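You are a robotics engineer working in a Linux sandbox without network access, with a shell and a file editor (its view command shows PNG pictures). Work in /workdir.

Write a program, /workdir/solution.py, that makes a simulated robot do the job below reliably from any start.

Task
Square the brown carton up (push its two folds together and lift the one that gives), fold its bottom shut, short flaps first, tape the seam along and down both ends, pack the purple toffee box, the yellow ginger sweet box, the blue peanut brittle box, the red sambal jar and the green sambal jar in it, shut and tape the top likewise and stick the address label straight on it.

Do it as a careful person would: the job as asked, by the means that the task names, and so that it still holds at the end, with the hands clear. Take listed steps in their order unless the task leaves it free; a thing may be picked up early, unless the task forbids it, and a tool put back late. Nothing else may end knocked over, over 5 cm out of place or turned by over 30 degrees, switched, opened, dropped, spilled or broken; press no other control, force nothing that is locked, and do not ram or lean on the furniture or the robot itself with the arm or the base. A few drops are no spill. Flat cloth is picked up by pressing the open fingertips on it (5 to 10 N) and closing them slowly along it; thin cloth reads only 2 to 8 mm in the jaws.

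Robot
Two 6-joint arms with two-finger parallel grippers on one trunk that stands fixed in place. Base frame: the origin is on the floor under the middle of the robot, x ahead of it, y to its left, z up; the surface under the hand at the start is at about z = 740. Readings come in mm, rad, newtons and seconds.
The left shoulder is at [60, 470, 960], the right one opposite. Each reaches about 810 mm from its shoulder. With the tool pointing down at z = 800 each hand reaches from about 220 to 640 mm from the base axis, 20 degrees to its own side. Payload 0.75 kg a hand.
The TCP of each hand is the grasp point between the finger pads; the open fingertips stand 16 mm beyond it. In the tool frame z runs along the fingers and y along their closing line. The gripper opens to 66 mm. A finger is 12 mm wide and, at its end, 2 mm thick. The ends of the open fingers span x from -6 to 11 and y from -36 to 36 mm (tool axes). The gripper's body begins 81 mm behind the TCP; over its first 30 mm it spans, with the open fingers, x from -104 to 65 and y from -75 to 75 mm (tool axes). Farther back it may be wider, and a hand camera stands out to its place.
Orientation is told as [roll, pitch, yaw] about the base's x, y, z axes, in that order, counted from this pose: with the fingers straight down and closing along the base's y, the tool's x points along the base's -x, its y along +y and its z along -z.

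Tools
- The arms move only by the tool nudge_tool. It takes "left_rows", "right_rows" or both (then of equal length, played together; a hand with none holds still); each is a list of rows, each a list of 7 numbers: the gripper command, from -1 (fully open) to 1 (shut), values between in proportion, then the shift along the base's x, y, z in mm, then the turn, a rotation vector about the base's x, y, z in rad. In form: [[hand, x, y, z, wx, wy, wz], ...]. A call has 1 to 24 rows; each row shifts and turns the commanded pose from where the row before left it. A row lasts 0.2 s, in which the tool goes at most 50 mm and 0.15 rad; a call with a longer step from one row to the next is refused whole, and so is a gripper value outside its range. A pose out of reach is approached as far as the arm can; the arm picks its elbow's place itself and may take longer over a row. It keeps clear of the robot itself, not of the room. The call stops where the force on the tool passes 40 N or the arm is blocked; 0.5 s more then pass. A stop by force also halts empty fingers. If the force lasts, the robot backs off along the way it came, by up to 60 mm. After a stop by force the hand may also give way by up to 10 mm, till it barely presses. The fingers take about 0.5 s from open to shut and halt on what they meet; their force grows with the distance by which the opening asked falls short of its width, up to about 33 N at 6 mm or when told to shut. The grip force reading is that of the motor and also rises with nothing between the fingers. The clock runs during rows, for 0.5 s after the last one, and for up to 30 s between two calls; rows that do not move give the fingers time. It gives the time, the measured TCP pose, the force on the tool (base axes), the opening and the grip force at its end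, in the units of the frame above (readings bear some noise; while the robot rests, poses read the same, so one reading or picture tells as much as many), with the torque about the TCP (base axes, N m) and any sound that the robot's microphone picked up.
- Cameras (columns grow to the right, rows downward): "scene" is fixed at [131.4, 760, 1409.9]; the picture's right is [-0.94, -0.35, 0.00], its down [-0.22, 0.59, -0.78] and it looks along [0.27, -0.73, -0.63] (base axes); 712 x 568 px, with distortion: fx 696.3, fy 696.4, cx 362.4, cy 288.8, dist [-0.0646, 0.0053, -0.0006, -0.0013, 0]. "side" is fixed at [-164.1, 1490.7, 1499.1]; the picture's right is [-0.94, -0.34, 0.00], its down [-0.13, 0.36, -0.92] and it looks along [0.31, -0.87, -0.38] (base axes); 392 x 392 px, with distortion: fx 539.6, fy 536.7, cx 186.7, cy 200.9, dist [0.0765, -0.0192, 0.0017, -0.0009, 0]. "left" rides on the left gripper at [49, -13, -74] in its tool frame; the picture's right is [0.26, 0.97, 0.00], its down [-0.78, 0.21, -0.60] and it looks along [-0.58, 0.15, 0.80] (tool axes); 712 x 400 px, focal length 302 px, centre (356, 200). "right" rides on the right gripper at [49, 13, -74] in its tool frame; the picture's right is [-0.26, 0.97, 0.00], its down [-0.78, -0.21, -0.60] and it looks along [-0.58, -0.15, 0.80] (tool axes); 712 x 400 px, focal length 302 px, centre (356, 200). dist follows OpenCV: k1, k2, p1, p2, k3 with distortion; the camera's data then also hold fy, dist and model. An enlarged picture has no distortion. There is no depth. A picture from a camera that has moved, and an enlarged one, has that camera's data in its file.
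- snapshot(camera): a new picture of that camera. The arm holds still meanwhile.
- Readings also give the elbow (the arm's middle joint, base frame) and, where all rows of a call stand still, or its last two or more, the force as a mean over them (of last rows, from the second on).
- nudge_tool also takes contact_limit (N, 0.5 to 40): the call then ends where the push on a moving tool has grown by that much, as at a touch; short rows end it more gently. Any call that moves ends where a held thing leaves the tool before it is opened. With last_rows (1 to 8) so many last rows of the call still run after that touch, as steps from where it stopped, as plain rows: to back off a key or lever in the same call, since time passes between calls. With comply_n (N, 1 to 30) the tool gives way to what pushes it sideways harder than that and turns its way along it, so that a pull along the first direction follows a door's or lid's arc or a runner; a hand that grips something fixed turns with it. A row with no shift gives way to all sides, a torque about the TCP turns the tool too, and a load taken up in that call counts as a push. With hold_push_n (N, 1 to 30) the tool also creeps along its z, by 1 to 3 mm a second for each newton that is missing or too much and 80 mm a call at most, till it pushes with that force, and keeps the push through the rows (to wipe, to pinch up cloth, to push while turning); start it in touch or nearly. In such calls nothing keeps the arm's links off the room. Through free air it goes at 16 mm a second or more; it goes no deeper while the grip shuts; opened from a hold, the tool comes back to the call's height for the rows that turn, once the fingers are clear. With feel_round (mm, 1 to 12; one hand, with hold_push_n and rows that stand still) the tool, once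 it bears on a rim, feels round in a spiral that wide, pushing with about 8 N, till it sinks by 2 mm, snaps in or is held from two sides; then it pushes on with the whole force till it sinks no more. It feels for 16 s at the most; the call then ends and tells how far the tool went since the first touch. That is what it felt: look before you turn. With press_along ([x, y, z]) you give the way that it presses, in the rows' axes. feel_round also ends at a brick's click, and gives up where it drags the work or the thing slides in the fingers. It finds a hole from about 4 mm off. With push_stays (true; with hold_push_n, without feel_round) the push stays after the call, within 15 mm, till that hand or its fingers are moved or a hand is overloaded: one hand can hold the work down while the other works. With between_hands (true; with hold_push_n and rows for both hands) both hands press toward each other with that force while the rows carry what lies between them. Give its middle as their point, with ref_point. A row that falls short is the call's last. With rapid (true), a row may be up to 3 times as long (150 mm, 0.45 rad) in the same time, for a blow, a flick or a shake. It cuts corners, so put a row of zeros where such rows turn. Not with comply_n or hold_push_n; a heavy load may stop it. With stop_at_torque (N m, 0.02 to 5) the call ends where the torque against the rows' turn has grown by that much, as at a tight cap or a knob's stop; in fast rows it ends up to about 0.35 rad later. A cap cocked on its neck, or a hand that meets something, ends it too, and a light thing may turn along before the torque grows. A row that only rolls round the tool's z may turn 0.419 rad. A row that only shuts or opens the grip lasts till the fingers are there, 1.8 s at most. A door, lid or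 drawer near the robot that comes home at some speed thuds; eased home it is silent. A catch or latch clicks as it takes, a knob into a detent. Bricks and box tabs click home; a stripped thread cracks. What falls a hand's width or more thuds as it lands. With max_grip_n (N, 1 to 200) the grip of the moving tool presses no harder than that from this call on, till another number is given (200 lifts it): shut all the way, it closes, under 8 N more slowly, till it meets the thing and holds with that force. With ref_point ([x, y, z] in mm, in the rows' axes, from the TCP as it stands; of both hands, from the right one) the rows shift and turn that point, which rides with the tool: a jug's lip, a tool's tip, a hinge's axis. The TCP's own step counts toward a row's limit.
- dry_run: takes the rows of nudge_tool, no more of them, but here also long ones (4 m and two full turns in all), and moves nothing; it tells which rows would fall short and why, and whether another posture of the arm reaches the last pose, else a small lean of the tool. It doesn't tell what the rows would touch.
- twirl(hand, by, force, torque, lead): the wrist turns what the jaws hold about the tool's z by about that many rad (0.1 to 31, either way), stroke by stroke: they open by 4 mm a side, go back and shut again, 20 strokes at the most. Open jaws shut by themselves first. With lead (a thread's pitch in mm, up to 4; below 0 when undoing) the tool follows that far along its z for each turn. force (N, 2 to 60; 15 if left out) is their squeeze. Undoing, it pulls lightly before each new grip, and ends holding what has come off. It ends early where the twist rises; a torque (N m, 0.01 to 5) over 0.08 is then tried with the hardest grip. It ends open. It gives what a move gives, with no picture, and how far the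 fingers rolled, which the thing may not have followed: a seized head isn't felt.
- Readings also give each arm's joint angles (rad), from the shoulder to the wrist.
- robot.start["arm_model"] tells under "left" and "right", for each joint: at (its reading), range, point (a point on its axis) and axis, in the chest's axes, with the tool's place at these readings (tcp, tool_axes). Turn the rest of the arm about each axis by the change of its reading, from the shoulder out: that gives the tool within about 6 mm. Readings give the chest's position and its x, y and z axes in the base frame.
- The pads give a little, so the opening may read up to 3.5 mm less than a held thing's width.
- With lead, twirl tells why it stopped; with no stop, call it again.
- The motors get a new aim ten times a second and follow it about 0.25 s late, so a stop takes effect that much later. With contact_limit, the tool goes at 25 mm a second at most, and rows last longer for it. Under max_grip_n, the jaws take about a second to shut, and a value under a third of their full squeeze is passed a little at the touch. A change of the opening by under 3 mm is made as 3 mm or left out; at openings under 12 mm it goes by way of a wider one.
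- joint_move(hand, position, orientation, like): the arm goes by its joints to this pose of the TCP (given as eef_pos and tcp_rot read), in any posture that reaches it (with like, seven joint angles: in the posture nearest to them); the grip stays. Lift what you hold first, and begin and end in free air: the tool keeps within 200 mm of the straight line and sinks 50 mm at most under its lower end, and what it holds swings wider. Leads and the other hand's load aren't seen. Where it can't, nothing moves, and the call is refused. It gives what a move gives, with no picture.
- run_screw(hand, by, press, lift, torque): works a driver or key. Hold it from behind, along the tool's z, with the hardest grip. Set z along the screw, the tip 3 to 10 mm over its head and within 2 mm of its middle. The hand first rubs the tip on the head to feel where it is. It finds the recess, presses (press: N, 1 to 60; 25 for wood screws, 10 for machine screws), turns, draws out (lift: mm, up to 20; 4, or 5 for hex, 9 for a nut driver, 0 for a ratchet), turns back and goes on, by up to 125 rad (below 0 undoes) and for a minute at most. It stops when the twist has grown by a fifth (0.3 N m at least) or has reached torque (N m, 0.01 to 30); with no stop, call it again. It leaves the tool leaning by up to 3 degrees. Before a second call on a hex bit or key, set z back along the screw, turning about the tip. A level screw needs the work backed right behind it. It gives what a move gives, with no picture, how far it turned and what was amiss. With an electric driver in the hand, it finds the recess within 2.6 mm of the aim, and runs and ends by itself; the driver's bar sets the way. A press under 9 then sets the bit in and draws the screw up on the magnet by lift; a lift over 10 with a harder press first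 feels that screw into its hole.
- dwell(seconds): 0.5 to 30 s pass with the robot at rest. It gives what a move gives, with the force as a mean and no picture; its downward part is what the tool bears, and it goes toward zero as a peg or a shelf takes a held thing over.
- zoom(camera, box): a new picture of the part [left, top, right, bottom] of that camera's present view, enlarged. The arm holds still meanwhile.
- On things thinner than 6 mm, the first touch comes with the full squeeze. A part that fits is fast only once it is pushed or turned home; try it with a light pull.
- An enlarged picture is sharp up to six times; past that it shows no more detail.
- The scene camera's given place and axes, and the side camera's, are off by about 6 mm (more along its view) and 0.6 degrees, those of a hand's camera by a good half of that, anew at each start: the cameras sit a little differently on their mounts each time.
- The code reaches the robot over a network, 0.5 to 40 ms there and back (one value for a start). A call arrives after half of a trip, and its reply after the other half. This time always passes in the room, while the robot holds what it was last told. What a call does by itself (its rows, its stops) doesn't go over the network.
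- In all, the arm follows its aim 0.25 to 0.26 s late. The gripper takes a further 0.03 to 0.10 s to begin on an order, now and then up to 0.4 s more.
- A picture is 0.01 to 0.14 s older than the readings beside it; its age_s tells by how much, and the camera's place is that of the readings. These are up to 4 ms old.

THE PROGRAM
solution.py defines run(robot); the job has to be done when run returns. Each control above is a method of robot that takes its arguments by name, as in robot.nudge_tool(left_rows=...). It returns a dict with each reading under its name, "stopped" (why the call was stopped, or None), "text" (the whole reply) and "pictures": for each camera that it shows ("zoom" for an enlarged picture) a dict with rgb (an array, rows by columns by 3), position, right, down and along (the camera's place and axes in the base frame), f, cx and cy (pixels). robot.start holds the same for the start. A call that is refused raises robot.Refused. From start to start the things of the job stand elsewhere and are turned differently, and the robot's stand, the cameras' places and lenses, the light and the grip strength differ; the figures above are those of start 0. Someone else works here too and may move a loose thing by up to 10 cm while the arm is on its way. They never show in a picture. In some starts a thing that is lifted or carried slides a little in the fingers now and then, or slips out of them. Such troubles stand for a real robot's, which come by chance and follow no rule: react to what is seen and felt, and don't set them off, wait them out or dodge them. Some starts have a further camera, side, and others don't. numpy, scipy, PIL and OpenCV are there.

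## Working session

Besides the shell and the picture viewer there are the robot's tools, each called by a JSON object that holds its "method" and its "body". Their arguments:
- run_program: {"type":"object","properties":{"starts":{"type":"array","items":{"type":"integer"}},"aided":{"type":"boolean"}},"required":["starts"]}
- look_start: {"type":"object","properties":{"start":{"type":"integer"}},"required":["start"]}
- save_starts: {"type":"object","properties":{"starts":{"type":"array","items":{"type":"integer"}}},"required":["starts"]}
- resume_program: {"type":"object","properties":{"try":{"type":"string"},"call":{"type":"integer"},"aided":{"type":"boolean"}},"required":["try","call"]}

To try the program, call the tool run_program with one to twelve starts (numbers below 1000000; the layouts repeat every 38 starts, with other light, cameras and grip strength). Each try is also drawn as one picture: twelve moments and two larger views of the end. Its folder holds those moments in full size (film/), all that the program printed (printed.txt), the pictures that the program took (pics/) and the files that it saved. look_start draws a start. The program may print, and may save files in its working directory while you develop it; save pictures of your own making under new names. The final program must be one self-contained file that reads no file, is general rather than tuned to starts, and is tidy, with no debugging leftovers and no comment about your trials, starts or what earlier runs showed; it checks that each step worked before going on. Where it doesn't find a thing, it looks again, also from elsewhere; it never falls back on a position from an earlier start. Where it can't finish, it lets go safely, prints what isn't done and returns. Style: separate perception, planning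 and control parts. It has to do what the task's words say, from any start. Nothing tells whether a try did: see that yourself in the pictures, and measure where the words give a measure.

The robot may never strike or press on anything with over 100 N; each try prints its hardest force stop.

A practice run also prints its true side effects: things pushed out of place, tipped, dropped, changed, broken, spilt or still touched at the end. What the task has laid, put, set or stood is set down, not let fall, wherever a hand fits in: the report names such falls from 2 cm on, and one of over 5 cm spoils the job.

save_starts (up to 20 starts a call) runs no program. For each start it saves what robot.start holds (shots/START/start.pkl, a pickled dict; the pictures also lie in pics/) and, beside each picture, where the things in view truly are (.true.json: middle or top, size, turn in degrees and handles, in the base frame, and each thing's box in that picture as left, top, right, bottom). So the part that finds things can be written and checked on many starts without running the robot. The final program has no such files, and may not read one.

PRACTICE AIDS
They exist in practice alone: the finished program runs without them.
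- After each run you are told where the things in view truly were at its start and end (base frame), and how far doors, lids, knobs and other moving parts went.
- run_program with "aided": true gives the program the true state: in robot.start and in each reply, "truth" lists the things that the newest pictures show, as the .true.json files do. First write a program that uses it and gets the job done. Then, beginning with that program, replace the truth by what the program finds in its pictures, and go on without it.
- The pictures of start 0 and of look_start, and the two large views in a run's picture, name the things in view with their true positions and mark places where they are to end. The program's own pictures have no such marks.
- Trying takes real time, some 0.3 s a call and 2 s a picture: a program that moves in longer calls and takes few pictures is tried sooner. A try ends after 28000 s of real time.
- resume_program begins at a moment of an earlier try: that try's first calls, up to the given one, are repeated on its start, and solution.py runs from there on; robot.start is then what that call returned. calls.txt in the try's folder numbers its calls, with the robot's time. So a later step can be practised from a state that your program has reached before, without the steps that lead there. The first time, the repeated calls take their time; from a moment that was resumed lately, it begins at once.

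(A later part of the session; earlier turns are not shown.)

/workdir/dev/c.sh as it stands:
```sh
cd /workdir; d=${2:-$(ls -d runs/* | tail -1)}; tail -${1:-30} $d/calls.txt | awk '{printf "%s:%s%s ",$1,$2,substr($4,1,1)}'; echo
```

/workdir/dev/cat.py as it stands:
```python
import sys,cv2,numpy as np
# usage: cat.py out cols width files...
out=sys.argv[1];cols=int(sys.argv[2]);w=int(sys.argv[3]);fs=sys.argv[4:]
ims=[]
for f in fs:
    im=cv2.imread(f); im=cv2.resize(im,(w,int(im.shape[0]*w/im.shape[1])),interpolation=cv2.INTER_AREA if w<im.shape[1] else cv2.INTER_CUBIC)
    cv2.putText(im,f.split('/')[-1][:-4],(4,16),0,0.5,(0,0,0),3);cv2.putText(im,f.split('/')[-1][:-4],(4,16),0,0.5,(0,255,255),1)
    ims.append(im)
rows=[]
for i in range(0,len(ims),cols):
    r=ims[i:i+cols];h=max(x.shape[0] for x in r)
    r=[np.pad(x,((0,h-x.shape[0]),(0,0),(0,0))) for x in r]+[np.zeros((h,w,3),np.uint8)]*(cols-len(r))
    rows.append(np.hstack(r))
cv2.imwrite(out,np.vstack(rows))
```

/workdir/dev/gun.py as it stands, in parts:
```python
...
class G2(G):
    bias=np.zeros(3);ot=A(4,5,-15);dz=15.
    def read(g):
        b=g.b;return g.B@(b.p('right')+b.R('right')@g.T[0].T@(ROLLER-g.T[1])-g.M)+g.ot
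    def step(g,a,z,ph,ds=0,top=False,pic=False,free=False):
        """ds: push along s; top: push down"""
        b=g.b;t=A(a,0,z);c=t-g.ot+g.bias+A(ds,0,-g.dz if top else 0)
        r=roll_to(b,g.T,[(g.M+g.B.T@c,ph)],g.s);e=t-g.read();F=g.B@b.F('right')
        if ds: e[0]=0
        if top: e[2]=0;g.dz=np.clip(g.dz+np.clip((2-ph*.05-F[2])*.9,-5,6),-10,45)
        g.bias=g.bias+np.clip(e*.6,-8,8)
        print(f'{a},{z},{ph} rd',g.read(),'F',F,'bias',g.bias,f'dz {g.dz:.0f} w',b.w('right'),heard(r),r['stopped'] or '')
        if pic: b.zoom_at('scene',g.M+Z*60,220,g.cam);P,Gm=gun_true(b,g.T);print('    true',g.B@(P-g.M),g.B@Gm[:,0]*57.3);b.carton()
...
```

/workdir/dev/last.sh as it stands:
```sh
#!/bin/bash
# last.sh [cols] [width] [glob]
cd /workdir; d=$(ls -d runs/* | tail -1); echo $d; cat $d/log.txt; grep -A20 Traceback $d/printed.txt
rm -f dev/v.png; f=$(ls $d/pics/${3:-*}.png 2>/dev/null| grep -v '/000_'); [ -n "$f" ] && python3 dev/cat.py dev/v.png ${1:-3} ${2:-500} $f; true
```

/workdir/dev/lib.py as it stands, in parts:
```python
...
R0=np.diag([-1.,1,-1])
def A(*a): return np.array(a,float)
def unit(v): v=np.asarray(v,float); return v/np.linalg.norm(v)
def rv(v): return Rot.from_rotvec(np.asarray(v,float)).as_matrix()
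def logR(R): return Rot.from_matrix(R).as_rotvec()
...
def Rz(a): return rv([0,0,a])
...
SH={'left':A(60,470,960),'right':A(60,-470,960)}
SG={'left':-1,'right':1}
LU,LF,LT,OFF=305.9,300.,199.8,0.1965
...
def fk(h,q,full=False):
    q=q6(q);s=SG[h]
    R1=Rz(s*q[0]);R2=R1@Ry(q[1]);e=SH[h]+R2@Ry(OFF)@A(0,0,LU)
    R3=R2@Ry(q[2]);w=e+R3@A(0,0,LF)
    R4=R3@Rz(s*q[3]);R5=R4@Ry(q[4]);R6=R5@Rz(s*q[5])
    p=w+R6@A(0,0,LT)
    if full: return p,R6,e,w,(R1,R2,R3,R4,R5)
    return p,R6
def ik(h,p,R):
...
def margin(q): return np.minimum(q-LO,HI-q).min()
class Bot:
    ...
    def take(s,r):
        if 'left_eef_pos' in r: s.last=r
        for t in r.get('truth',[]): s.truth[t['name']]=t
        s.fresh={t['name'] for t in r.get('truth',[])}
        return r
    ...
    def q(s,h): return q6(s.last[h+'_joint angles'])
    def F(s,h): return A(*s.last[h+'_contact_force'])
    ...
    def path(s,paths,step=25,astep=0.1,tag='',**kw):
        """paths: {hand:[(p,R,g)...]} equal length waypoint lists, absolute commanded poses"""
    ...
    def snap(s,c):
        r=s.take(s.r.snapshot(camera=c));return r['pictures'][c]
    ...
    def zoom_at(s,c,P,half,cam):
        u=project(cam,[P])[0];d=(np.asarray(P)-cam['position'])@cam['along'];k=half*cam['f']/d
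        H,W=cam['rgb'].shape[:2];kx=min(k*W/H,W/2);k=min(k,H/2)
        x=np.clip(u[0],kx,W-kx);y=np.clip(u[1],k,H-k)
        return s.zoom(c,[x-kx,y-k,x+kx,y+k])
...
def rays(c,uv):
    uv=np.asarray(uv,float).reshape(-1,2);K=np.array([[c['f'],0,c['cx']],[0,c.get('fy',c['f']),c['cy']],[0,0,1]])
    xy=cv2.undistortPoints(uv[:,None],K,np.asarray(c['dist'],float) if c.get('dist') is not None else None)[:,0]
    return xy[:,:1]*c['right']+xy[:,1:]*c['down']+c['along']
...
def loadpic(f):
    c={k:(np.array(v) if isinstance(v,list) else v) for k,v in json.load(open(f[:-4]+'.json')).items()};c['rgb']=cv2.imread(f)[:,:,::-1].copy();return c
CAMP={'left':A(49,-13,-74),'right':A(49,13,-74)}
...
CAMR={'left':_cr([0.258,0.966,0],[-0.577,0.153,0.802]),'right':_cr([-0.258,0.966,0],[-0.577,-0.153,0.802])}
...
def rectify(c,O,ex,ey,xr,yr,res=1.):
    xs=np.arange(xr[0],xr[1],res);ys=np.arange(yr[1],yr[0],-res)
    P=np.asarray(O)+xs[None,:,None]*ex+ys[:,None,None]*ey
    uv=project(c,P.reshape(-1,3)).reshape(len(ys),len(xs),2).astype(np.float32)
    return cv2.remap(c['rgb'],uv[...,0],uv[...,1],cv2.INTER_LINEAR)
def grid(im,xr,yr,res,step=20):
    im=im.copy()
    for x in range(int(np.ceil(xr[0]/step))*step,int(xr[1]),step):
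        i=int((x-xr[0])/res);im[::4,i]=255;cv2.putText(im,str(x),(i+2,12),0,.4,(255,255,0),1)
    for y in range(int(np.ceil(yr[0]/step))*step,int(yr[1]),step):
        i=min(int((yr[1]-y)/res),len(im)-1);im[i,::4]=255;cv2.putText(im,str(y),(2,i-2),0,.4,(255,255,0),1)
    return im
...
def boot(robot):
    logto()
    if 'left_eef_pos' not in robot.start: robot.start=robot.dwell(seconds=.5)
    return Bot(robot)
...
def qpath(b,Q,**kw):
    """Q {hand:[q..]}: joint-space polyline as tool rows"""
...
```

View /workdir/dev/v.png

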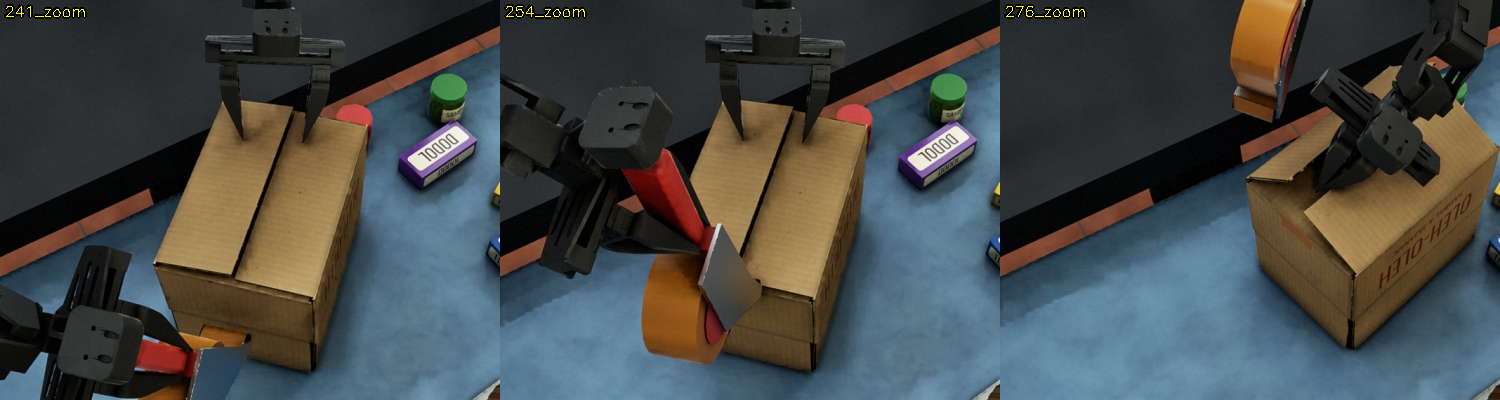

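```bash
cd /workdir; cat > dev/t1.py <<'E'
from lib import *
ims=[]
for f,c,yaw in (('051_start3/pics/285_zoom',(303,-93),-46),('053_start3/pics/253_zoom',(324,-78),-55),('054_start3/pics/276_zoom',(310,74),-76)):
    p=loadpic('/workdir/runs/'+f+'.png');s=Rz(yaw*D)@A(1,0,0);n=np.cross(Z,s);M=A(*c,876)+n*87
    ims.append(grid(rectify(p,M+s*123.7,n,Z,(-100,100),(-70,80),.4),(-100,100),(-70,80),.4))
cv2.imwrite('/workdir/dev/v.png',np.hstack(ims)[:,:,::-1])
E
cd dev; python3 t1.py
```

```text
(no output)
```

View /workdir/dev/v.png

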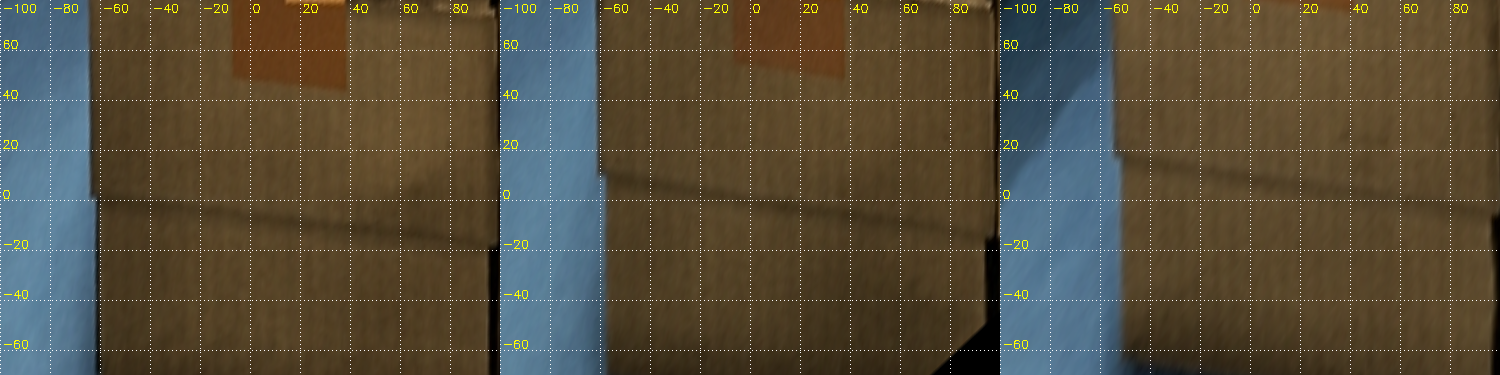

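```bash
cd /workdir; sed -i "s/        print(f'{a},{z},{ph} rd'/        if g.verb or heard(r) or r['stopped']: print(f'{a},{z},{ph} rd'/; s/    bias=np.zeros(3);ot/    verb=True;bias=np.zeros(3);ot/" dev/gun.py; cat > solution.py <<'E'
import sys;sys.path.insert(0,'/workdir/dev')
from gun import *
def run(robot):
    g=G2(robot,46);b=g.b;M,s,n=g.M,g.s,g.n;st=g.step;g.ot=A(4,5,-19);g.verb=False
    for z0,ds in ((-15,-48),(-3,-48),(-3,-32),(8,-18),(8,-32),(8,-48)):
        print('TEST',z0,ds)
        st(185,z0+10,-25);st(160,z0,-25);st(150,z0,-25);st(148,z0,-25)
        st(137,z0,-25,-15);g.verb=True;st(137,z0,-25,ds)
        for z in (8,16,26): g.verb=z>20;st(137,z0+z,-25,ds)
        g.verb=False;st(160,z0+26,-25);st(200,70,-25);st(220,140,-10);st(220,170,0);b.zoom_at('scene',M+s*120+Z*20,110,g.cam);st(220,100,-25)
E
```

```text
(no output)
```

{"method": "resume_program", "body": {"try": "052_start3", "call": 187, "aided": true}}

```text
start 3: the program ran to its end; ended at 455 s after 91 calls; force stops 0; side effects: paket back bottom is still touched; paket front bottom is still touched; paket gun is still touched; picture: runs/055_start3/film.png
truly, at the start (base frame, mm): brown carton middle [414.0, -7.0, 742.0], turned -85.0 degrees; purple toffee box middle [335.0, 192.0, 756.0], turned -92.0 degrees; brown carton inside top [370.0, -11.0, 828.0], turned -85.0 degrees; yellow ginger sweet box middle [447.0, 317.0, 755.0], turned -151.0 degrees; blue peanut brittle box middle [524.0, 213.0, 757.0], turned 12.0 degrees; red sambal jar middle [260.0, 163.0, 770.0], turned -19.0 degrees; green sambal jar middle [258.0, 315.0, 770.0], turned 127.0 degrees; address label middle [623.0, -304.0, 815.0], turned -113.0 degrees; brown carton front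 bottom flap middle [321.0, -16.0, 742.0], turned to 0.0 degrees (shut 90.0, open 0.0); brown carton left bottom flap middle [321.0, 20.0, 749.0], turned to 0.0 degrees (shut 90.0, open 0.0); brown carton back bottom flap middle [337.0, -185.0, 752.0], turned to 0.0 degrees (shut 90.0, open 0.0); brown carton left wall middle [411.0, 28.0, 749.0], turned to 2.0 degrees (shut 90.0, open 0.0); brown carton back wall middle [430.0, -176.0, 752.0], turned to 178.0 degrees (shut 90.0, open 0.0); brown carton right bottom flap middle [344.0, -219.0, 745.0], turned to -0.0 degrees (shut 90.0, open 0.0); brown carton right wall middle [433.0, -211.0, 745.0], turned to 2.0 degrees (shut 90.0, open 0.0); brown carton front top flap middle [507.0, 2.0, 742.0], turned to 0.0 degrees (shut 90.0, open 0.0)
truly, at the end (base frame, mm): brown carton middle [303.0, -93.0, 876.0], turned -46.0 degrees; purple toffee box middle [324.0, 254.0, 756.0], turned -82.0 degrees; brown carton inside top [365.0, -33.0, 921.0], turned -46.0 degrees; yellow ginger sweet box middle [447.0, 317.0, 755.0], turned -151.0 degrees; blue peanut brittle box middle [529.0, 245.0, 757.0], turned 3.0 degrees; red sambal jar middle [236.0, 169.0, 770.0], turned -17.0 degrees; green sambal jar middle [258.0, 315.0, 770.0], turned 127.0 degrees; address label middle [623.0, -304.0, 815.0], turned -113.0 degrees; brown carton left bottom flap middle [311.0, 20.0, 923.0], turned to 90.3 degrees (shut 90.0, open 0.0); brown carton front bottom flap middle [334.0, -63.0, 931.0], turned to 85.0 degrees (shut 90.0, open 0.0); red tape gun middle [586.0, -267.0, 1085.0], turned 126.0 degrees; brown carton left wall middle [282.0, 52.0, 876.0], turned to 87.7 degrees (shut 90.0, open 0.0); brown carton back bottom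 flap middle [401.0, -7.0, 927.0], turned to 90.3 degrees (shut 90.0, open 0.0); brown carton back wall middle [432.0, 23.0, 876.0], turned to 92.3 degrees (shut 90.0, open 0.0); brown carton right bottom flap middle [423.0, -90.0, 922.0], turned to 92.1 degrees (shut 90.0, open 0.0); brown carton front top flap middle [302.0, -93.0, 783.0], turned to -0.4 degrees (shut 90.0, open 0.0)
truly, parts that move: brown carton front bottom flap turns from 90 (shut) to 0 (open) degrees: 0 at the start, 0 to 85 on the way, 85 at the end; brown carton left bottom flap turns from 90 (shut) to 0 (open) degrees: 0 at the start, 0 to 90.3 on the way, 90.3 at the end; brown carton back bottom flap turns from 90 (shut) to 0 (open) degrees: 0 at the start, 0 to 90.3 on the way, 90.3 at the end; brown carton left wall turns from 90 (shut) to 0 (open) degrees: 2 at the start, 2 to 87.7 on the way, 87.7 at the end; brown carton back wall turns from 90 (shut) to 0 (open) degrees: 178 at the start, 92.3 to 178 on the way, 92.3 at the end; brown carton right bottom flap turns from 90 (shut) to 0 (open) degrees: -0 at the start, -0 to 92.2 on the way, 92.1 at the end; brown carton right wall turns from 90 (shut) to 0 (open) degrees: 2 at the start, 2 to 87.7 on the way, 87.7 at the end; brown carton front top flap turns from 90 (shut) to 0 (open) degrees: 0 at the start, -0.4 to 0 on the way, -0.4 at the end
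```

```bash
cd /workdir; bash dev/last.sh 6 260 '*zoom' | cut -c1-250; bash dev/c.sh 1
```

```text
runs/055_start3
TEST -15 -48
137,-15,-25 rd [117.4   0.7 -16.2] F [ 6.7  2.5 -3.3] bias [-0.2 -2.4  8.1] dz 15 w 23.4  
137,11,-25 rd [116.6  -0.5   7.8] F [ 5.4  1.  -6.1] bias [-0.2  0.9 16.9] dz 15 w 23.1  
160,11,-25 rd [159.1   0.9  27.4] F [-0.4 -3.6 -5.2] bias [0.4 0.4 8.9] dz 15 w 22.1 heard: rip 
200,70,-25 rd [197.2   2.9  79.4] F [-2.1 -3.9 -7. ] bias [ 2.1 -1.3  3.3] dz 15 w 22.1 heard: snap 
TEST -3 -48
137,-3,-25 rd [117.5   1.6  -4.1] F [ 7.2  1.8 -3.3] bias [-0.4 -2.6  7.7] dz 15 w 23.4  
137,23,-25 rd [116.7   0.1  23.3] F [ 4.8  0.2 -6.6] bias [-0.4  0.7 15. ] dz 15 w 23.1 heard: rip 
220,140,-10 rd [222.4   4.1 144.2] F [-0.8 -2.6 -5. ] bias [ 0.  -3.5  0. ] dz 15 w 21.8 heard: snap 
TEST -3 -32
137,-3,-25 rd [129.1   0.7  -4.2] F [ 6.2  3.2 -3.9] bias [-0.8 -2.   8.1] dz 15 w 22.4  
137,23,-25 rd [126.9  -0.7  20.9] F [ 3.7  1.3 -6.3] bias [-0.8  1.4 15.4] dz 15 w 22.1  
160,23,-25 rd [158.8   0.   39. ] F [-1.9 -3.7 -6.9] bias [-0.1  1.4  7.4] dz 15 w 21.8 heard: rip 
220,140,-10 rd [220.6   4.4 143.5] F [-2.  -5.1 -6.8] bias [ 0.8 -3.8  0.2] dz 15 w 21.8 heard: snap 
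TEST 8 -18
137,8,-25 rd [134.2  -0.7   7.6] F [ 3.9  3.9 -4.8] bias [-1.1 -2.1  7.9] dz 15 w 21.8 heard: rip 
137,8,-25 rd [134.1  -0.3   6.8] F [ 4.9  4.1 -3.3] bias [-1.1 -1.9  8.6] dz 15 w 21.8  
137,34,-25 rd [132.8  -0.3  33.5] F [ 2.8 -0.9 -5.6] bias [-1.1  0.9 12.6] dz 15 w 21.8  
200,70,-25 rd [199.    2.7  76.4] F [-2.5 -4.1 -6.8] bias [ 0.7 -1.   1.5] dz 15 w 21.8 heard: snap 
TEST 8 -32
137,8,-25 rd [128.5   0.2   7. ] F [ 6.4  3.8 -3.6] bias [-0.7 -2.6  8.5] dz 15 w 22.4  
137,24,-25 rd [126.8  -1.2  22. ] F [ 4.3 -0.3 -6. ] bias [-0.7  0.4 14.6] dz 15 w 22.4 heard: rip 
137,34,-25 rd [126.6  -0.1  34.3] F [ 4.5 -0.6 -5.7] bias [-0.7  0.4 14.4] dz 15 w 22.4  
160,34,-25 rd [159.   -0.5  47.9] F [-1.5 -2.4 -5.3] bias [-0.1  0.7  6.4] dz 15 w 21.8 heard: rip 
220,140,-10 rd [221.1   4.2 144.6] F [-2.2 -5.3 -6.7] bias [ 0.4 -3.  -0.1] dz 15 w 21.8 heard: snap 
TEST 8 -48
137,8,-25 rd [118.    2.4   6.3] F [ 6.7  3.2 -3.3] bias [-0.1 -4.4  8.3] dz 15 w 23.4  
137,24,-25 rd [117.5  -2.6  20.8] F [ 5.7 -0.  -6.6] bias [-0.1 -1.  14.6] dz 15 w 23.1 heard: rip 
137,34,-25 rd [117.4  -0.8  32.6] F [ 5.3 -1.  -6.7] bias [-0.1 -0.5 15.5] dz 15 w 23.1  
220,140,-10 rd [222.8   4.1 145.7] F [-2.  -4.8 -6.5] bias [ 0.3 -3.6 -0.7] dz 15 w 21.8 heard: snap 
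278:454.5n 
```

View /workdir/dev/v.png

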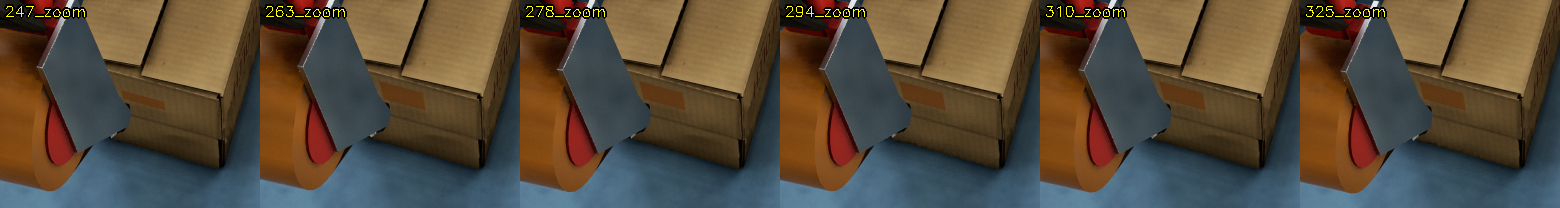

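```bash
cd /workdir; python3 - <<'E'
import cv2,numpy as np
a=cv2.imread('runs/055_start3/pics/247_zoom.png')[200:500,250:680];b=cv2.imread('runs/055_start3/pics/325_zoom.png')[200:500,250:680]
c=cv2.imread('runs/054_start3/pics/276_zoom.png')[230:520,330:560];c=cv2.resize(c,(238,300))
cv2.imwrite('dev/v.png',cv2.resize(np.hstack([a,b,c]),None,fx=1.3,fy=1.3))
E
```

```text
(no output)
```

View /workdir/dev/v.png

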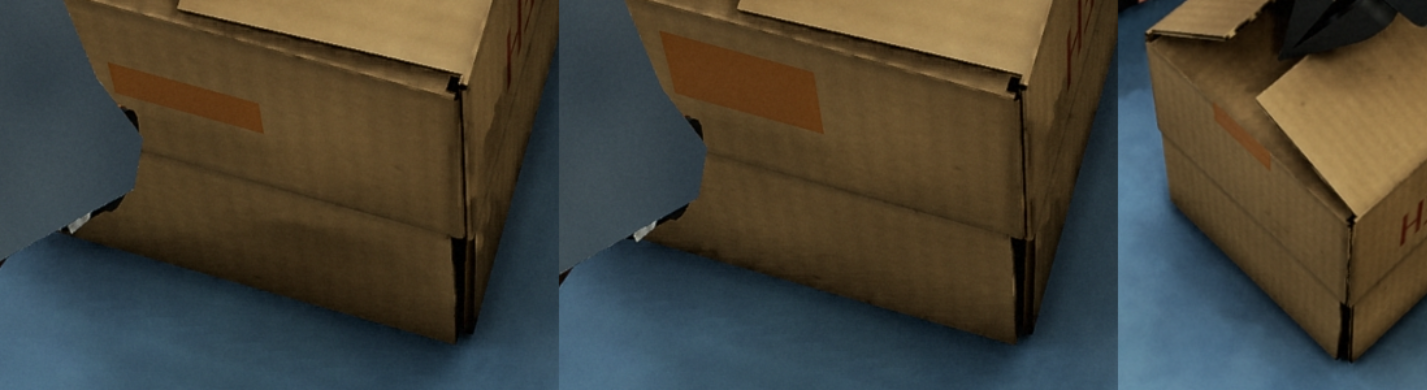

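```bash
cd /workdir; cat > solution.py <<'E'
import sys;sys.path.insert(0,'/workdir/dev')
from lib import *
import pickle
def run(robot):
    b=boot(robot);b.quiet=True;b.qc={};rng=np.random.default_rng(1);out=[]
    out.append(('scene',None,robot.start['pictures']['scene']))
    def pick(h,prev):
        while True:
            p=A(rng.uniform(230,520),-SG[h]*rng.uniform(40,480),rng.uniform(870,1100))
            R=rv(np.r_[rng.uniform(-.7,.7,2),0])@Rz(rng.uniform(-2.2,2.2))@R0
            S=ik(h,p,R)
            if not S or margin(S[0])<.15 or abs(S[0][3])>1.7: continue
            if np.linalg.norm(p-R[:,2]*LT-SH[h])>590 or (p-R[:,2]*LT)[0]>540 or abs((p-R[:,2]*LT)[1])<110: continue
            c=p+R@CAMP[h];d=R@CAMR[h]@unit([0,-.25,1])
            if d[2]>-.35: continue
            t=c+d*(740-c[2])/d[2]
            if not(330<t[0]<760 and -400<t[1]<400): continue
            if min(fk(h,prev+(S[0]-prev)*a)[0][2] for a in np.linspace(0,1,8))<860: continue
            return S[0]
    cur={h:b.q(h) for h in SH}
    for i in range(30):
        while True:
            Q={h:pick(h,cur[h]) for h in SH}
            if min(np.linalg.norm(fk('left',cur['left']+(Q['left']-cur['left'])*a)[0]-fk('right',cur['right']+(Q['right']-cur['right'])*a)[0]) for a in np.linspace(.3,1,8))>300: break
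        r=qpath(b,{h:[Q[h]] for h in SH});b.take(robot.dwell(seconds=.5))
        if r['stopped']: print(i,r['stopped'])
        for h in SH:
            out.append((h,dict(q=b.q(h),p=b.p(h),R=b.R(h),qc=Q[h],qp=cur[h],F=b.F(h),T=A(*b.last[h+'_wrist_torque'])),b.snap(h)));cur[h]=b.q(h)
    pickle.dump((out,b.truth),open('cal.pkl','wb'))
E
```

```text
(no output)
```

{"method": "run_program", "body": {"starts": [3,29], "aided": true}}

```text
start 3: the program ran to its end; ended at 191 s after 132 calls; force stops 0; side effects: none; picture: runs/056_start3/film.png
truly, at the start (base frame, mm): brown carton middle [414.0, -7.0, 742.0], turned -85.0 degrees; purple toffee box middle [335.0, 192.0, 756.0], turned -92.0 degrees; brown carton inside top [370.0, -11.0, 828.0], turned -85.0 degrees; yellow ginger sweet box middle [447.0, 317.0, 755.0], turned -151.0 degrees; blue peanut brittle box middle [524.0, 213.0, 757.0], turned 12.0 degrees; red sambal jar middle [260.0, 163.0, 770.0], turned -19.0 degrees; green sambal jar middle [258.0, 315.0, 770.0], turned 127.0 degrees; address label middle [623.0, -304.0, 815.0], turned -113.0 degrees; brown carton front bottom flap middle [321.0, -16.0, 742.0], turned to 0.0 degrees (shut 90.0, open 0.0); brown carton left bottom flap middle [321.0, 20.0, 749.0], turned to 0.0 degrees (shut 90.0, open 0.0); brown carton back bottom flap middle [337.0, -185.0, 752.0], turned to 0.0 degrees (shut 90.0, open 0.0); brown carton left wall middle [411.0, 28.0, 749.0], turned to 2.0 degrees (shut 90.0, open 0.0); brown carton back wall middle [430.0, -176.0, 752.0], turned to 178.0 degrees (shut 90.0, open 0.0); brown carton right bottom flap middle [344.0, -219.0, 745.0], turned to -0.0 degrees (shut 90.0, open 0.0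); brown carton right wall middle [433.0, -211.0, 745.0], turned to 2.0 degrees (shut 90.0, open 0.0); brown carton front top flap middle [507.0, 2.0, 742.0], turned to 0.0 degrees (shut 90.0, open 0.0)
truly, at the end (base frame, mm): purple toffee box middle [335.0, 192.0, 756.0], turned -92.0 degrees; brown carton inside top [370.0, -11.0, 828.0], turned -85.0 degrees; yellow ginger sweet box middle [447.0, 317.0, 755.0], turned -151.0 degrees; blue peanut brittle box middle [524.0, 213.0, 757.0], turned 12.0 degrees; red sambal jar middle [260.0, 163.0, 770.0], turned -19.0 degrees; green sambal jar middle [258.0, 315.0, 770.0], turned 127.0 degrees; address label middle [623.0, -304.0, 815.0], turned -113.0 degrees; red tape gun middle [457.0, -500.0, 769.0], turned 9.0 degrees; brown carton right bottom flap middle [344.0, -219.0, 745.0], turned to -0.0 degrees (shut 90.0, open 0.0); brown carton right wall middle [433.0, -211.0, 745.0], turned to 2.0 degrees (shut 90.0, open 0.0); brown carton back bottom flap middle [337.0, -185.0, 752.0], turned to 0.0 degrees (shut 90.0, open 0.0); brown carton back wall middle [430.0, -176.0, 752.0], turned to 178.0 degrees (shut 90.0, open 0.0); brown carton right top flap middle [523.0, -202.0, 745.0], turned to -0.0 degrees (shut 90.0, open 0.0); brown carton back top flap middle [524.0, -167.0, 752.0], turned to 0.0 degrees (shut 90.0, open 0.0); label feeder middle [647.0, -314.0, 777.0], turned -113.0 degrees
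truly, parts that move: brown carton front bottom flap turns from 90 (shut) to 0 (open) degrees: 0 at the start, 0 to 0 on the way, 0 at the end; brown carton left bottom flap turns from 90 (shut) to 0 (open) degrees: 0 at the start, 0 to 0 on the way, 0 at the end; brown carton back bottom flap turns from 90 (shut) to 0 (open) degrees: 0 at the start, 0 to 0 on the way, 0 at the end; brown carton left wall turns from 90 (shut) to 0 (open) degrees: 2 at the start, 2 to 2 on the way, 2 at the end; brown carton back wall turns from 90 (shut) to 0 (open) degrees: 178 at the start, 178 to 178 on the way, 178 at the end; brown carton right bottom flap turns from 90 (shut) to 0 (open) degrees: -0 at the start, -0 to -0 on the way, -0 at the end; brown carton right wall turns from 90 (shut) to 0 (open) degrees: 2 at the start, 2 to 2 on the way, 2 at the end; brown carton front top flap turns from 90 (shut) to 0 (open) degrees: 0 at the start, 0 to 0 on the way, 0 at the end

start 29: the program ran to its end; ended at 194 s after 132 calls; force stops 0; side effects: none; picture: runs/056_start29/film.png
truly, at the start (base frame, mm): brown carton middle [415.0, 35.0, 742.0], turned -90.0 degrees; purple toffee box middle [317.0, 421.0, 756.0], turned -9.0 degrees; brown carton inside top [370.0, 35.0, 828.0], turned -90.0 degrees; yellow ginger sweet box middle [586.0, 281.0, 755.0], turned -110.0 degrees; blue peanut brittle box middle [594.0, 120.0, 757.0], turned -84.0 degrees; red sambal jar middle [281.0, 260.0, 770.0], turned -49.0 degrees; green sambal jar middle [366.0, 315.0, 770.0], turned 166.0 degrees; address label middle [635.0, -300.0, 815.0], turned -90.0 degrees; brown carton back bottom flap middle [321.0, -135.0, 752.0], turned to 0.0 degrees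 (shut 90.0, open 0.0); brown carton back wall middle [415.0, -135.0, 752.0], turned to 178.0 degrees (shut 90.0, open 0.0); brown carton front bottom flap middle [321.0, 35.0, 742.0], turned to 0.0 degrees (shut 90.0, open 0.0); brown carton left bottom flap middle [325.0, 70.0, 749.0], turned to 0.0 degrees (shut 90.0, open 0.0); brown carton left wall middle [415.0, 70.0, 749.0], turned to 2.0 degrees (shut 90.0, open 0.0); brown carton back top flap middle [509.0, -135.0, 752.0], turned to 0.0 degrees (shut 90.0, open 0.0); brown carton front top flap middle [509.0, 35.0, 742.0], turned to 0.0 degrees (shut 90.0, open 0.0); brown carton left top flap middle [505.0, 70.0, 749.0], turned to 0.0 degrees (shut 90.0, open 0.0)
truly, at the end (base frame, mm): brown carton middle [415.0, 35.0, 742.0], turned -90.0 degrees; purple toffee box middle [317.0, 421.0, 756.0], turned -9.0 degrees; brown carton inside top [370.0, 35.0, 828.0], turned -90.0 degrees; yellow ginger sweet box middle [586.0, 281.0, 755.0], turned -110.0 degrees; blue peanut brittle box middle [594.0, 120.0, 757.0], turned -84.0 degrees; red sambal jar middle [281.0, 260.0, 770.0], turned -49.0 degrees; green sambal jar middle [366.0, 315.0, 770.0], turned 166.0 degrees; address label middle [635.0, -300.0, 815.0], turned -90.0 degrees; red tape gun middle [423.0, -421.0, 769.0], turned 2.0 degrees; brown carton right wall middle [415.0, -170.0, 745.0], turned to 2.0 degrees (shut 90.0, open 0.0); brown carton right bottom flap middle [325.0, -170.0, 745.0], turned to -0.0 degrees (shut 90.0, open 0.0); brown carton back wall middle [415.0, -135.0, 752.0], turned to 178.0 degrees (shut 90.0, open 0.0); brown carton right top flap middle [505.0, -170.0, 745.0], turned to -0.0 degrees (shut 90.0, open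 0.0); brown carton back bottom flap middle [321.0, -135.0, 752.0], turned to 0.0 degrees (shut 90.0, open 0.0); brown carton back top flap middle [509.0, -135.0, 752.0], turned to 0.0 degrees (shut 90.0, open 0.0); label feeder middle [661.0, -300.0, 777.0], turned -90.0 degrees
truly, parts that move: brown carton back bottom flap turns from 90 (shut) to 0 (open) degrees: 0 at the start, 0 to 0 on the way, 0 at the end; brown carton back wall turns from 90 (shut) to 0 (open) degrees: 178 at the start, 178 to 178 on the way, 178 at the end; brown carton front bottom flap turns from 90 (shut) to 0 (open) degrees: 0 at the start, 0 to 0 on the way, 0 at the end; brown carton left bottom flap turns from 90 (shut) to 0 (open) degrees: 0 at the start, 0 to 0 on the way, 0 at the end; brown carton left wall turns from 90 (shut) to 0 (open) degrees: 2 at the start, 2 to 2 on the way, 2 at the end; brown carton back top flap turns from 90 (shut) to 0 (open) degrees: 0 at the start, 0 to 0 on the way, 0 at the end; brown carton front top flap turns from 90 (shut) to 0 (open) degrees: 0 at the start, 0 to 0 on the way, 0 at the end; brown carton left top flap turns from 90 (shut) to 0 (open) degrees: 0 at the start, 0 to 0 on the way, 0 at the end
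```

```bash
cd /workdir; ls runs | tail -2; for d in $(ls -d runs/* | tail -2); do cat $d/log.txt; ls -la $d/cal.pkl; tail -1 $d/calls.txt; done; d=$(ls -d runs/* | tail -1); python3 dev/cat.py dev/v.png 4 380 $(ls $d/pics/*t.png | sed -n '3,14p')
```

```text
056_start29
056_start3
-rw-r--r-- 1 agent agent 52535625 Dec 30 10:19 runs/056_start29/cal.pkl
132 193.5 s snapshot
-rw-r--r-- 1 agent agent 52535622 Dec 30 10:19 runs/056_start3/cal.pkl
132 190.8 s snapshot
```

View /workdir/dev/v.png

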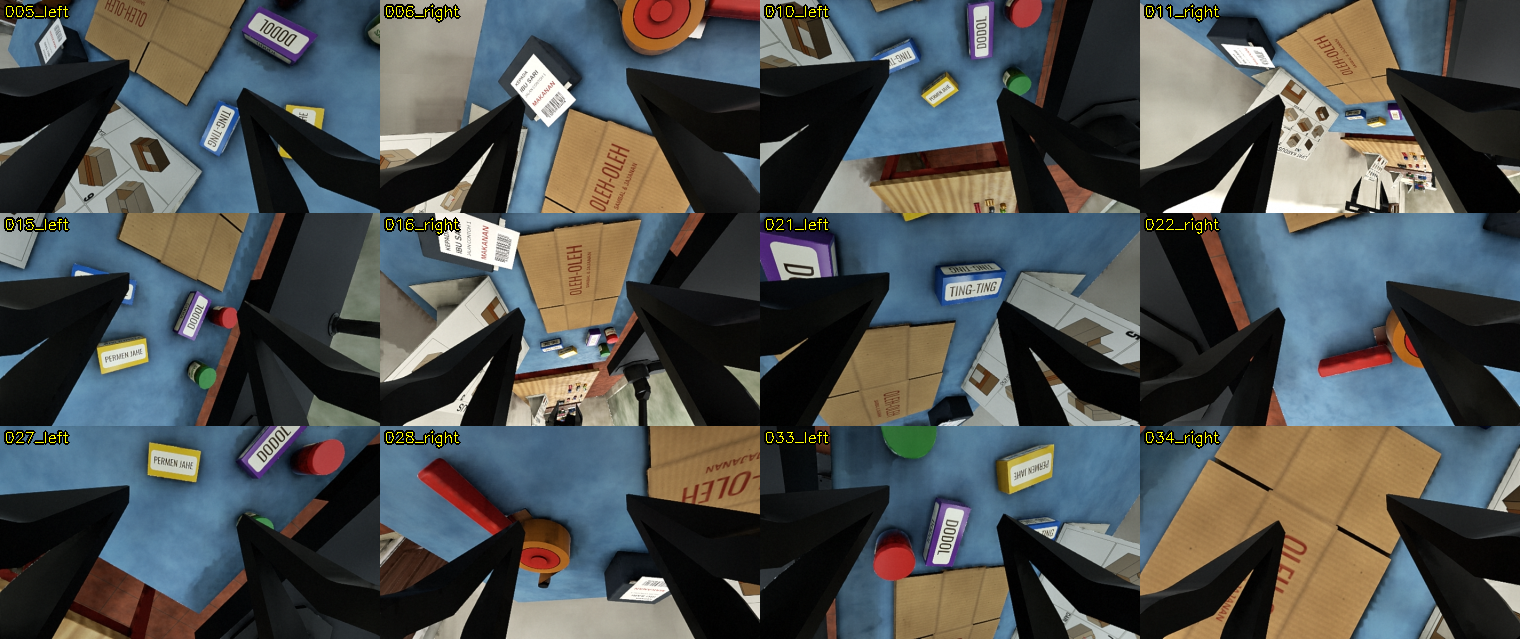

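```bash
cd /workdir/dev; python3 - <<'E'
import pickle,numpy as np
out,T=pickle.load(open('../runs/056_start3/cal.pkl','rb'))
for o in out[:3]: print({k:v for k,v in o[2].items() if k!='rgb'})
from lib import *
for h,r,c in out[1:5]:
    print(r['R'].T@(c['position']-r['p']),logR((r['R']@CAMR[h]).T@np.column_stack([c['right'],c['down'],c['along']]))/D*10,fk(h,r['q'])[0]-r['p'],logR(fk(h,r['q'])[1]@r['R'].T)/D*10)
s=pickle.load(open('../shots/3/start.pkl','rb'));print(s.keys());print(s['arm_model']['left'])
E
```

```text
{'position': array([ 856.1, -247.5, 1685.4]), 'right': array([0.5323, 0.8466, 0.    ]), 'down': array([ 0.7225, -0.4542, -0.5213]), 'along': array([-0.4413,  0.2775, -0.8534]), 'f': 449.1, 'cx': 362.4, 'cy': 288.8, 'fy': 449.1, 'dist': array([-0.0646,  0.0053, -0.0006, -0.0013,  0.    ]), 'model': 'radial', 'age_s': 0.127}
{'position': array([ 451. ,  252.2, 1078. ]), 'right': array([-0.509 ,  0.7618, -0.4005]), 'down': array([ 8.317e-01,  5.553e-01, -8.000e-04]), 'along': array([ 0.2218, -0.3335, -0.9163]), 'f': 301.5, 'cx': 356.0, 'cy': 200.0, 'age_s': 0.107}
{'position': array([ 485.8, -379.9, 1074.9]), 'right': array([-0.9037, -0.2863, -0.3183]), 'down': array([-0.3613,  0.9089,  0.2083]), 'along': array([ 0.2297,  0.3033, -0.9248]), 'f': 301.5, 'cx': 356.0, 'cy': 200.0, 'age_s': 0.12}
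[ 49.1 -13.3 -74.9] [2.  0.1 0.5] [0.  0.2 0. ] [-0.9  0.4 -0.6]
[ 48.9  13.2 -74.5] [ 0.1  1.2 -0.8] [-0.2  0.1  0. ] [-1.1  0.1  1. ]
[ 48.7 -12.7 -74.9] [0.8 0.7 2.1] [ 0.1 -0.3 -0.3] [-0.1  0.9 -0.4]
[ 48.6  13.2 -74.8] [1.1 0.  0.2] [-0.1  0.1 -0.4] [-0.1  0.8 -0.4]
dict_keys(['stopped', 'text', 'time', 'left_eef_pos', 'left_tcp_rot', 'left_contact_force', 'left_wrist_torque', 'left_grip_width', 'left_finger_force', 'left_joint angles', 'left_elbow', 'right_eef_pos', 'right_tcp_rot', 'right_contact_force', 'right_wrist_torque', 'right_grip_width', 'right_finger_force', 'right_joint angles', 'right_elbow', 'chest position', 'chest axes', 'pictures', 'arm_model'])
{'at': [0.71314, 0.1583, 0.0, 1.55352, 0.0014, 1.45054, 0.70808], 'range': [[-3.05433, 3.05433], [-1.81514, 1.22173], [0.0, 0.0], [0.03491, 3.10669], [-3.05433, 3.05433], [-1.8326, 2.19911], [-3.05433, 3.05433]], 'point': [[60.0, 470.0, -48.0], [60.0, 470.0, 0.0], [60.0, 470.0, 0.0], [140.2, 400.6, 286.9], [290.0, 271.0, 258.8], [364.9, 206.3, 244.7], [363.2, 207.6, 140.0]], 'axis': [[0.0, 0.0, -1.0], [0.6542, 0.7563, 0.0], [0.0, 0.0, 0.0], [0.6542, 0.7563, 0.0], [-0.7488, 0.6477, 0.1405], [0.6541, 0.7564, -0.0013], [0.0165, -0.0125, 0.9998]], 'slides': [False, False, False, False, False, False, False], 'tcp': [361.7, 208.8, 45.0], 'tool_axes': [[-0.9999, 0.004, 0.0157], [0.0042, 0.9999, 0.0124], [-0.0157, 0.0125, -0.9998]]}
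```

```bash
cd /workdir/dev; cat > ba.py <<'E'
from lib import *
import pickle,itertools,time
import scipy.sparse as sp
from scipy.optimize import least_squares
MASS=(0.8,0.73,0.75)
def torques(h,q):
    """gravity torque on each joint (N m)"""
    p,R,e,w,Rs=fk(h,q,True);s=SG[h]
    ax=[A(0,0,s),Rs[0][:,1],Rs[0][:,1],s*Rs[2][:,2],Rs[3][:,1],s*R[:,2]]
    c=[SH[h]+(e-SH[h])*.68,e+(w-e)*.55,w+R@A(-8,0,75)]
    m=lambda o,ks:sum(np.cross((c[k]-o)/1000,-Z*9.81*MASS[k]) for k in ks)
    return A(0,ax[1]@m(SH[h],(0,1,2)),ax[2]@m(e,(1,2)),ax[3]@m(w,(2,)),ax[4]@m(w,(2,)),ax[5]@m(w,(2,)))
def load(run):
    out,T=pickle.load(open(f'/workdir/runs/{run}/cal.pkl','rb'))
    masks={}
    for h in SH:
        g=np.percentile([c['rgb'].max(2) for k,r,c in out if k==h],75,axis=0)
        masks[h]=(cv2.dilate((g<70).astype(np.uint8),np.ones((13,13)))==0).astype(np.uint8)
    cv2.imwrite('mask.png',np.hstack([masks['left'],masks['right']])*255)
    sift=cv2.SIFT_create(1500,contrastThreshold=.015);F=[]
    for h,r,c in out:
        k,d=sift.detectAndCompute(cv2.cvtColor(c['rgb'],cv2.COLOR_RGB2GRAY),masks.get(h))
        uv=np.array([x.pt for x in k])-.25+.5;d=np.sqrt(d/d.sum(1,keepdims=True))
        C=np.column_stack([c['right'],c['down'],c['along']]);F.append(((rays(c,uv)@C)[:,:2],d))
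    Ms=[]
    for i,j in itertools.combinations(range(len(out)),2):
        S=F[i][1]@F[j][1].T;a=S.argmax(1);best=S.max(1);back=S.argmax(0);S[np.arange(len(a)),a]=0;sec=S.max(1)
        ok=((1-best)<.64*(1-sec))&(back[a]==np.arange(len(a)))
        Ms+=[(i,k,j,a[k]) for k in np.nonzero(ok)[0]]
    for o in out: o[2].pop('rgb')
    return out,T,[f[0] for f in F],np.array(Ms)
if __name__=='__main__':
    for run in sys.argv[1:]:
        t=time.time();d=load(run);print(len(d[3]),np.mean([len(f) for f in d[2]]),time.time()-t);pickle.dump(d,open(f'm_{run}.pkl','wb'))
E
python3 ba.py 056_start3 056_start29
cat > ba2.py <<'E'
from ba import *
np.set_printoptions(precision=2)
run=sys.argv[1];out,T,F,Ms=pickle.load(open(f'm_{run}.pkl','rb'));N=len(out)
tau=[torques(h,r['q']) if r else None for h,r,c in out]
NP=18
def poses(x):
    P=[];Rs=[]
    for i,(h,r,c) in enumerate(out):
        C=np.column_stack([c['right'],c['down'],c['along']])
        if r is None: y=x[2*NP:];P.append(c['position']+y[:3]);Rs.append(rv(y[3:6]*D)@C);continue
        y=x[:NP] if h=='left' else x[NP:2*NP]
        p,R=fk(h,r['q']+(y[:6]+y[6:12]*tau[i])*D)
        P.append(p+R@(r['R'].T@(c['position']-r['p'])+y[12:15]));Rs.append(R@rv(y[15:18]*D)@r['R'].T@C)
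    return np.array(P),np.array(Rs)
sig=np.r_[np.tile(np.r_[[2]*6,.01,.5,.5,2,2,2,[3]*3,[.4]*3],2),[6]*3,[.6]*3]
a=np.array([np.r_[F[i][k],1] for i,k,_,_ in Ms]);b=np.array([np.r_[F[j][k],1] for _,_,j,k in Ms])
a/=np.linalg.norm(a,axis=1)[:,None];b/=np.linalg.norm(b,axis=1)[:,None]
def epi(P,Rs,sel):
    i,j=Ms[sel,0],Ms[sel,2];u=np.einsum('nij,nj->ni',Rs[i],a[sel]);v=np.einsum('nij,nj->ni',Rs[j],b[sel]);t=P[j]-P[i]
    tu,tv=np.cross(t,u),np.cross(t,v)
    return 302*(tu*v).sum(1)/np.sqrt((tu**2).sum(1)+(tv**2).sum(1)),u,v,t
x=np.zeros(len(sig));al=np.arange(len(Ms))
for sc in (20,10,5,2.5,1.5,1,1):
    e=epi(*poses(x),al)[0];sel=al[np.abs(e)<sc*4]
    for it in range(3):
        r=epi(*poses(x),sel)[0];J=np.column_stack([(epi(*poses(x+1e-3*sig*np.eye(len(x))[k]),sel)[0]-r)/1e-3 for k in range(len(x))])
        w=1/(1+(r/sc)**2)/sc**2/4;x=x+sig*np.linalg.solve(J.T@(J*w[:,None])+np.eye(len(x)),-J.T@(w*r)-x/sig)
    print(sc,len(sel),np.median(np.abs(r)))
for y in (x[:NP],x[NP:2*NP]): print(y[:6],y[6:12],y[12:15],y[15:])
print(x[2*NP:])
pickle.dump((x,*poses(x),epi(*poses(x),al)[0]),open(f'p_{run}.pkl','wb'))
E
python3 ba2.py 056_start3; python3 ba2.py 056_start29
```

```text
58626 684.5409836065573 7.147861957550049
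46689 602.7377049180328 6.270394802093506
20 48812 2.360602836607939
10 41627 0.8357685451705154
5 36069 0.48527640493095786
2.5 32631 0.39413424496650157
1.5 31035 0.36382999899310764
1 30024 0.34726011671380563
1 30020 0.34709319996011345
[ 0.18  1.03 -0.47  1.18 -1.63  1.96] [ 0.   -0.03 -0.01 -0.11 -0.36  0.44] [-2.29  2.36  5.51] [-0.01  0.29 -0.09]
[ 0.73  0.09  0.25 -3.62 -0.7  -0.54] [ 0.    0.04  0.04  0.23  0.17 -1.33] [ 3.43 -1.01  4.79] [0.06 0.06 0.02]
[ -0.08  -5.37 -10.38  -0.82  -0.21   0.73]
20 38153 1.9593273931197792
10 32390 0.7847736525375413
5 28051 0.5022334628409606
2.5 25244 0.41883135681657596
1.5 23856 0.38108744732195476
1 22965 0.3612532808799661
1 22970 0.36054529490386505
[-0.03  0.1   0.32  0.52 -0.89  1.09] [ 0.    0.02 -0.04 -0.08  0.26  0.52] [-1.8   1.61  4.65] [ 0.25 -0.36 -0.04]
[-0.55  0.29  0.22  0.97  0.37  2.45] [ 0.   -0.01 -0.06  0.03  0.19  1.36] [-3.44 -1.83 -0.79] [-0.11  0.17  0.1 ]
[  5.85 -10.97 -12.56  -0.05   0.24  -0.78]
```

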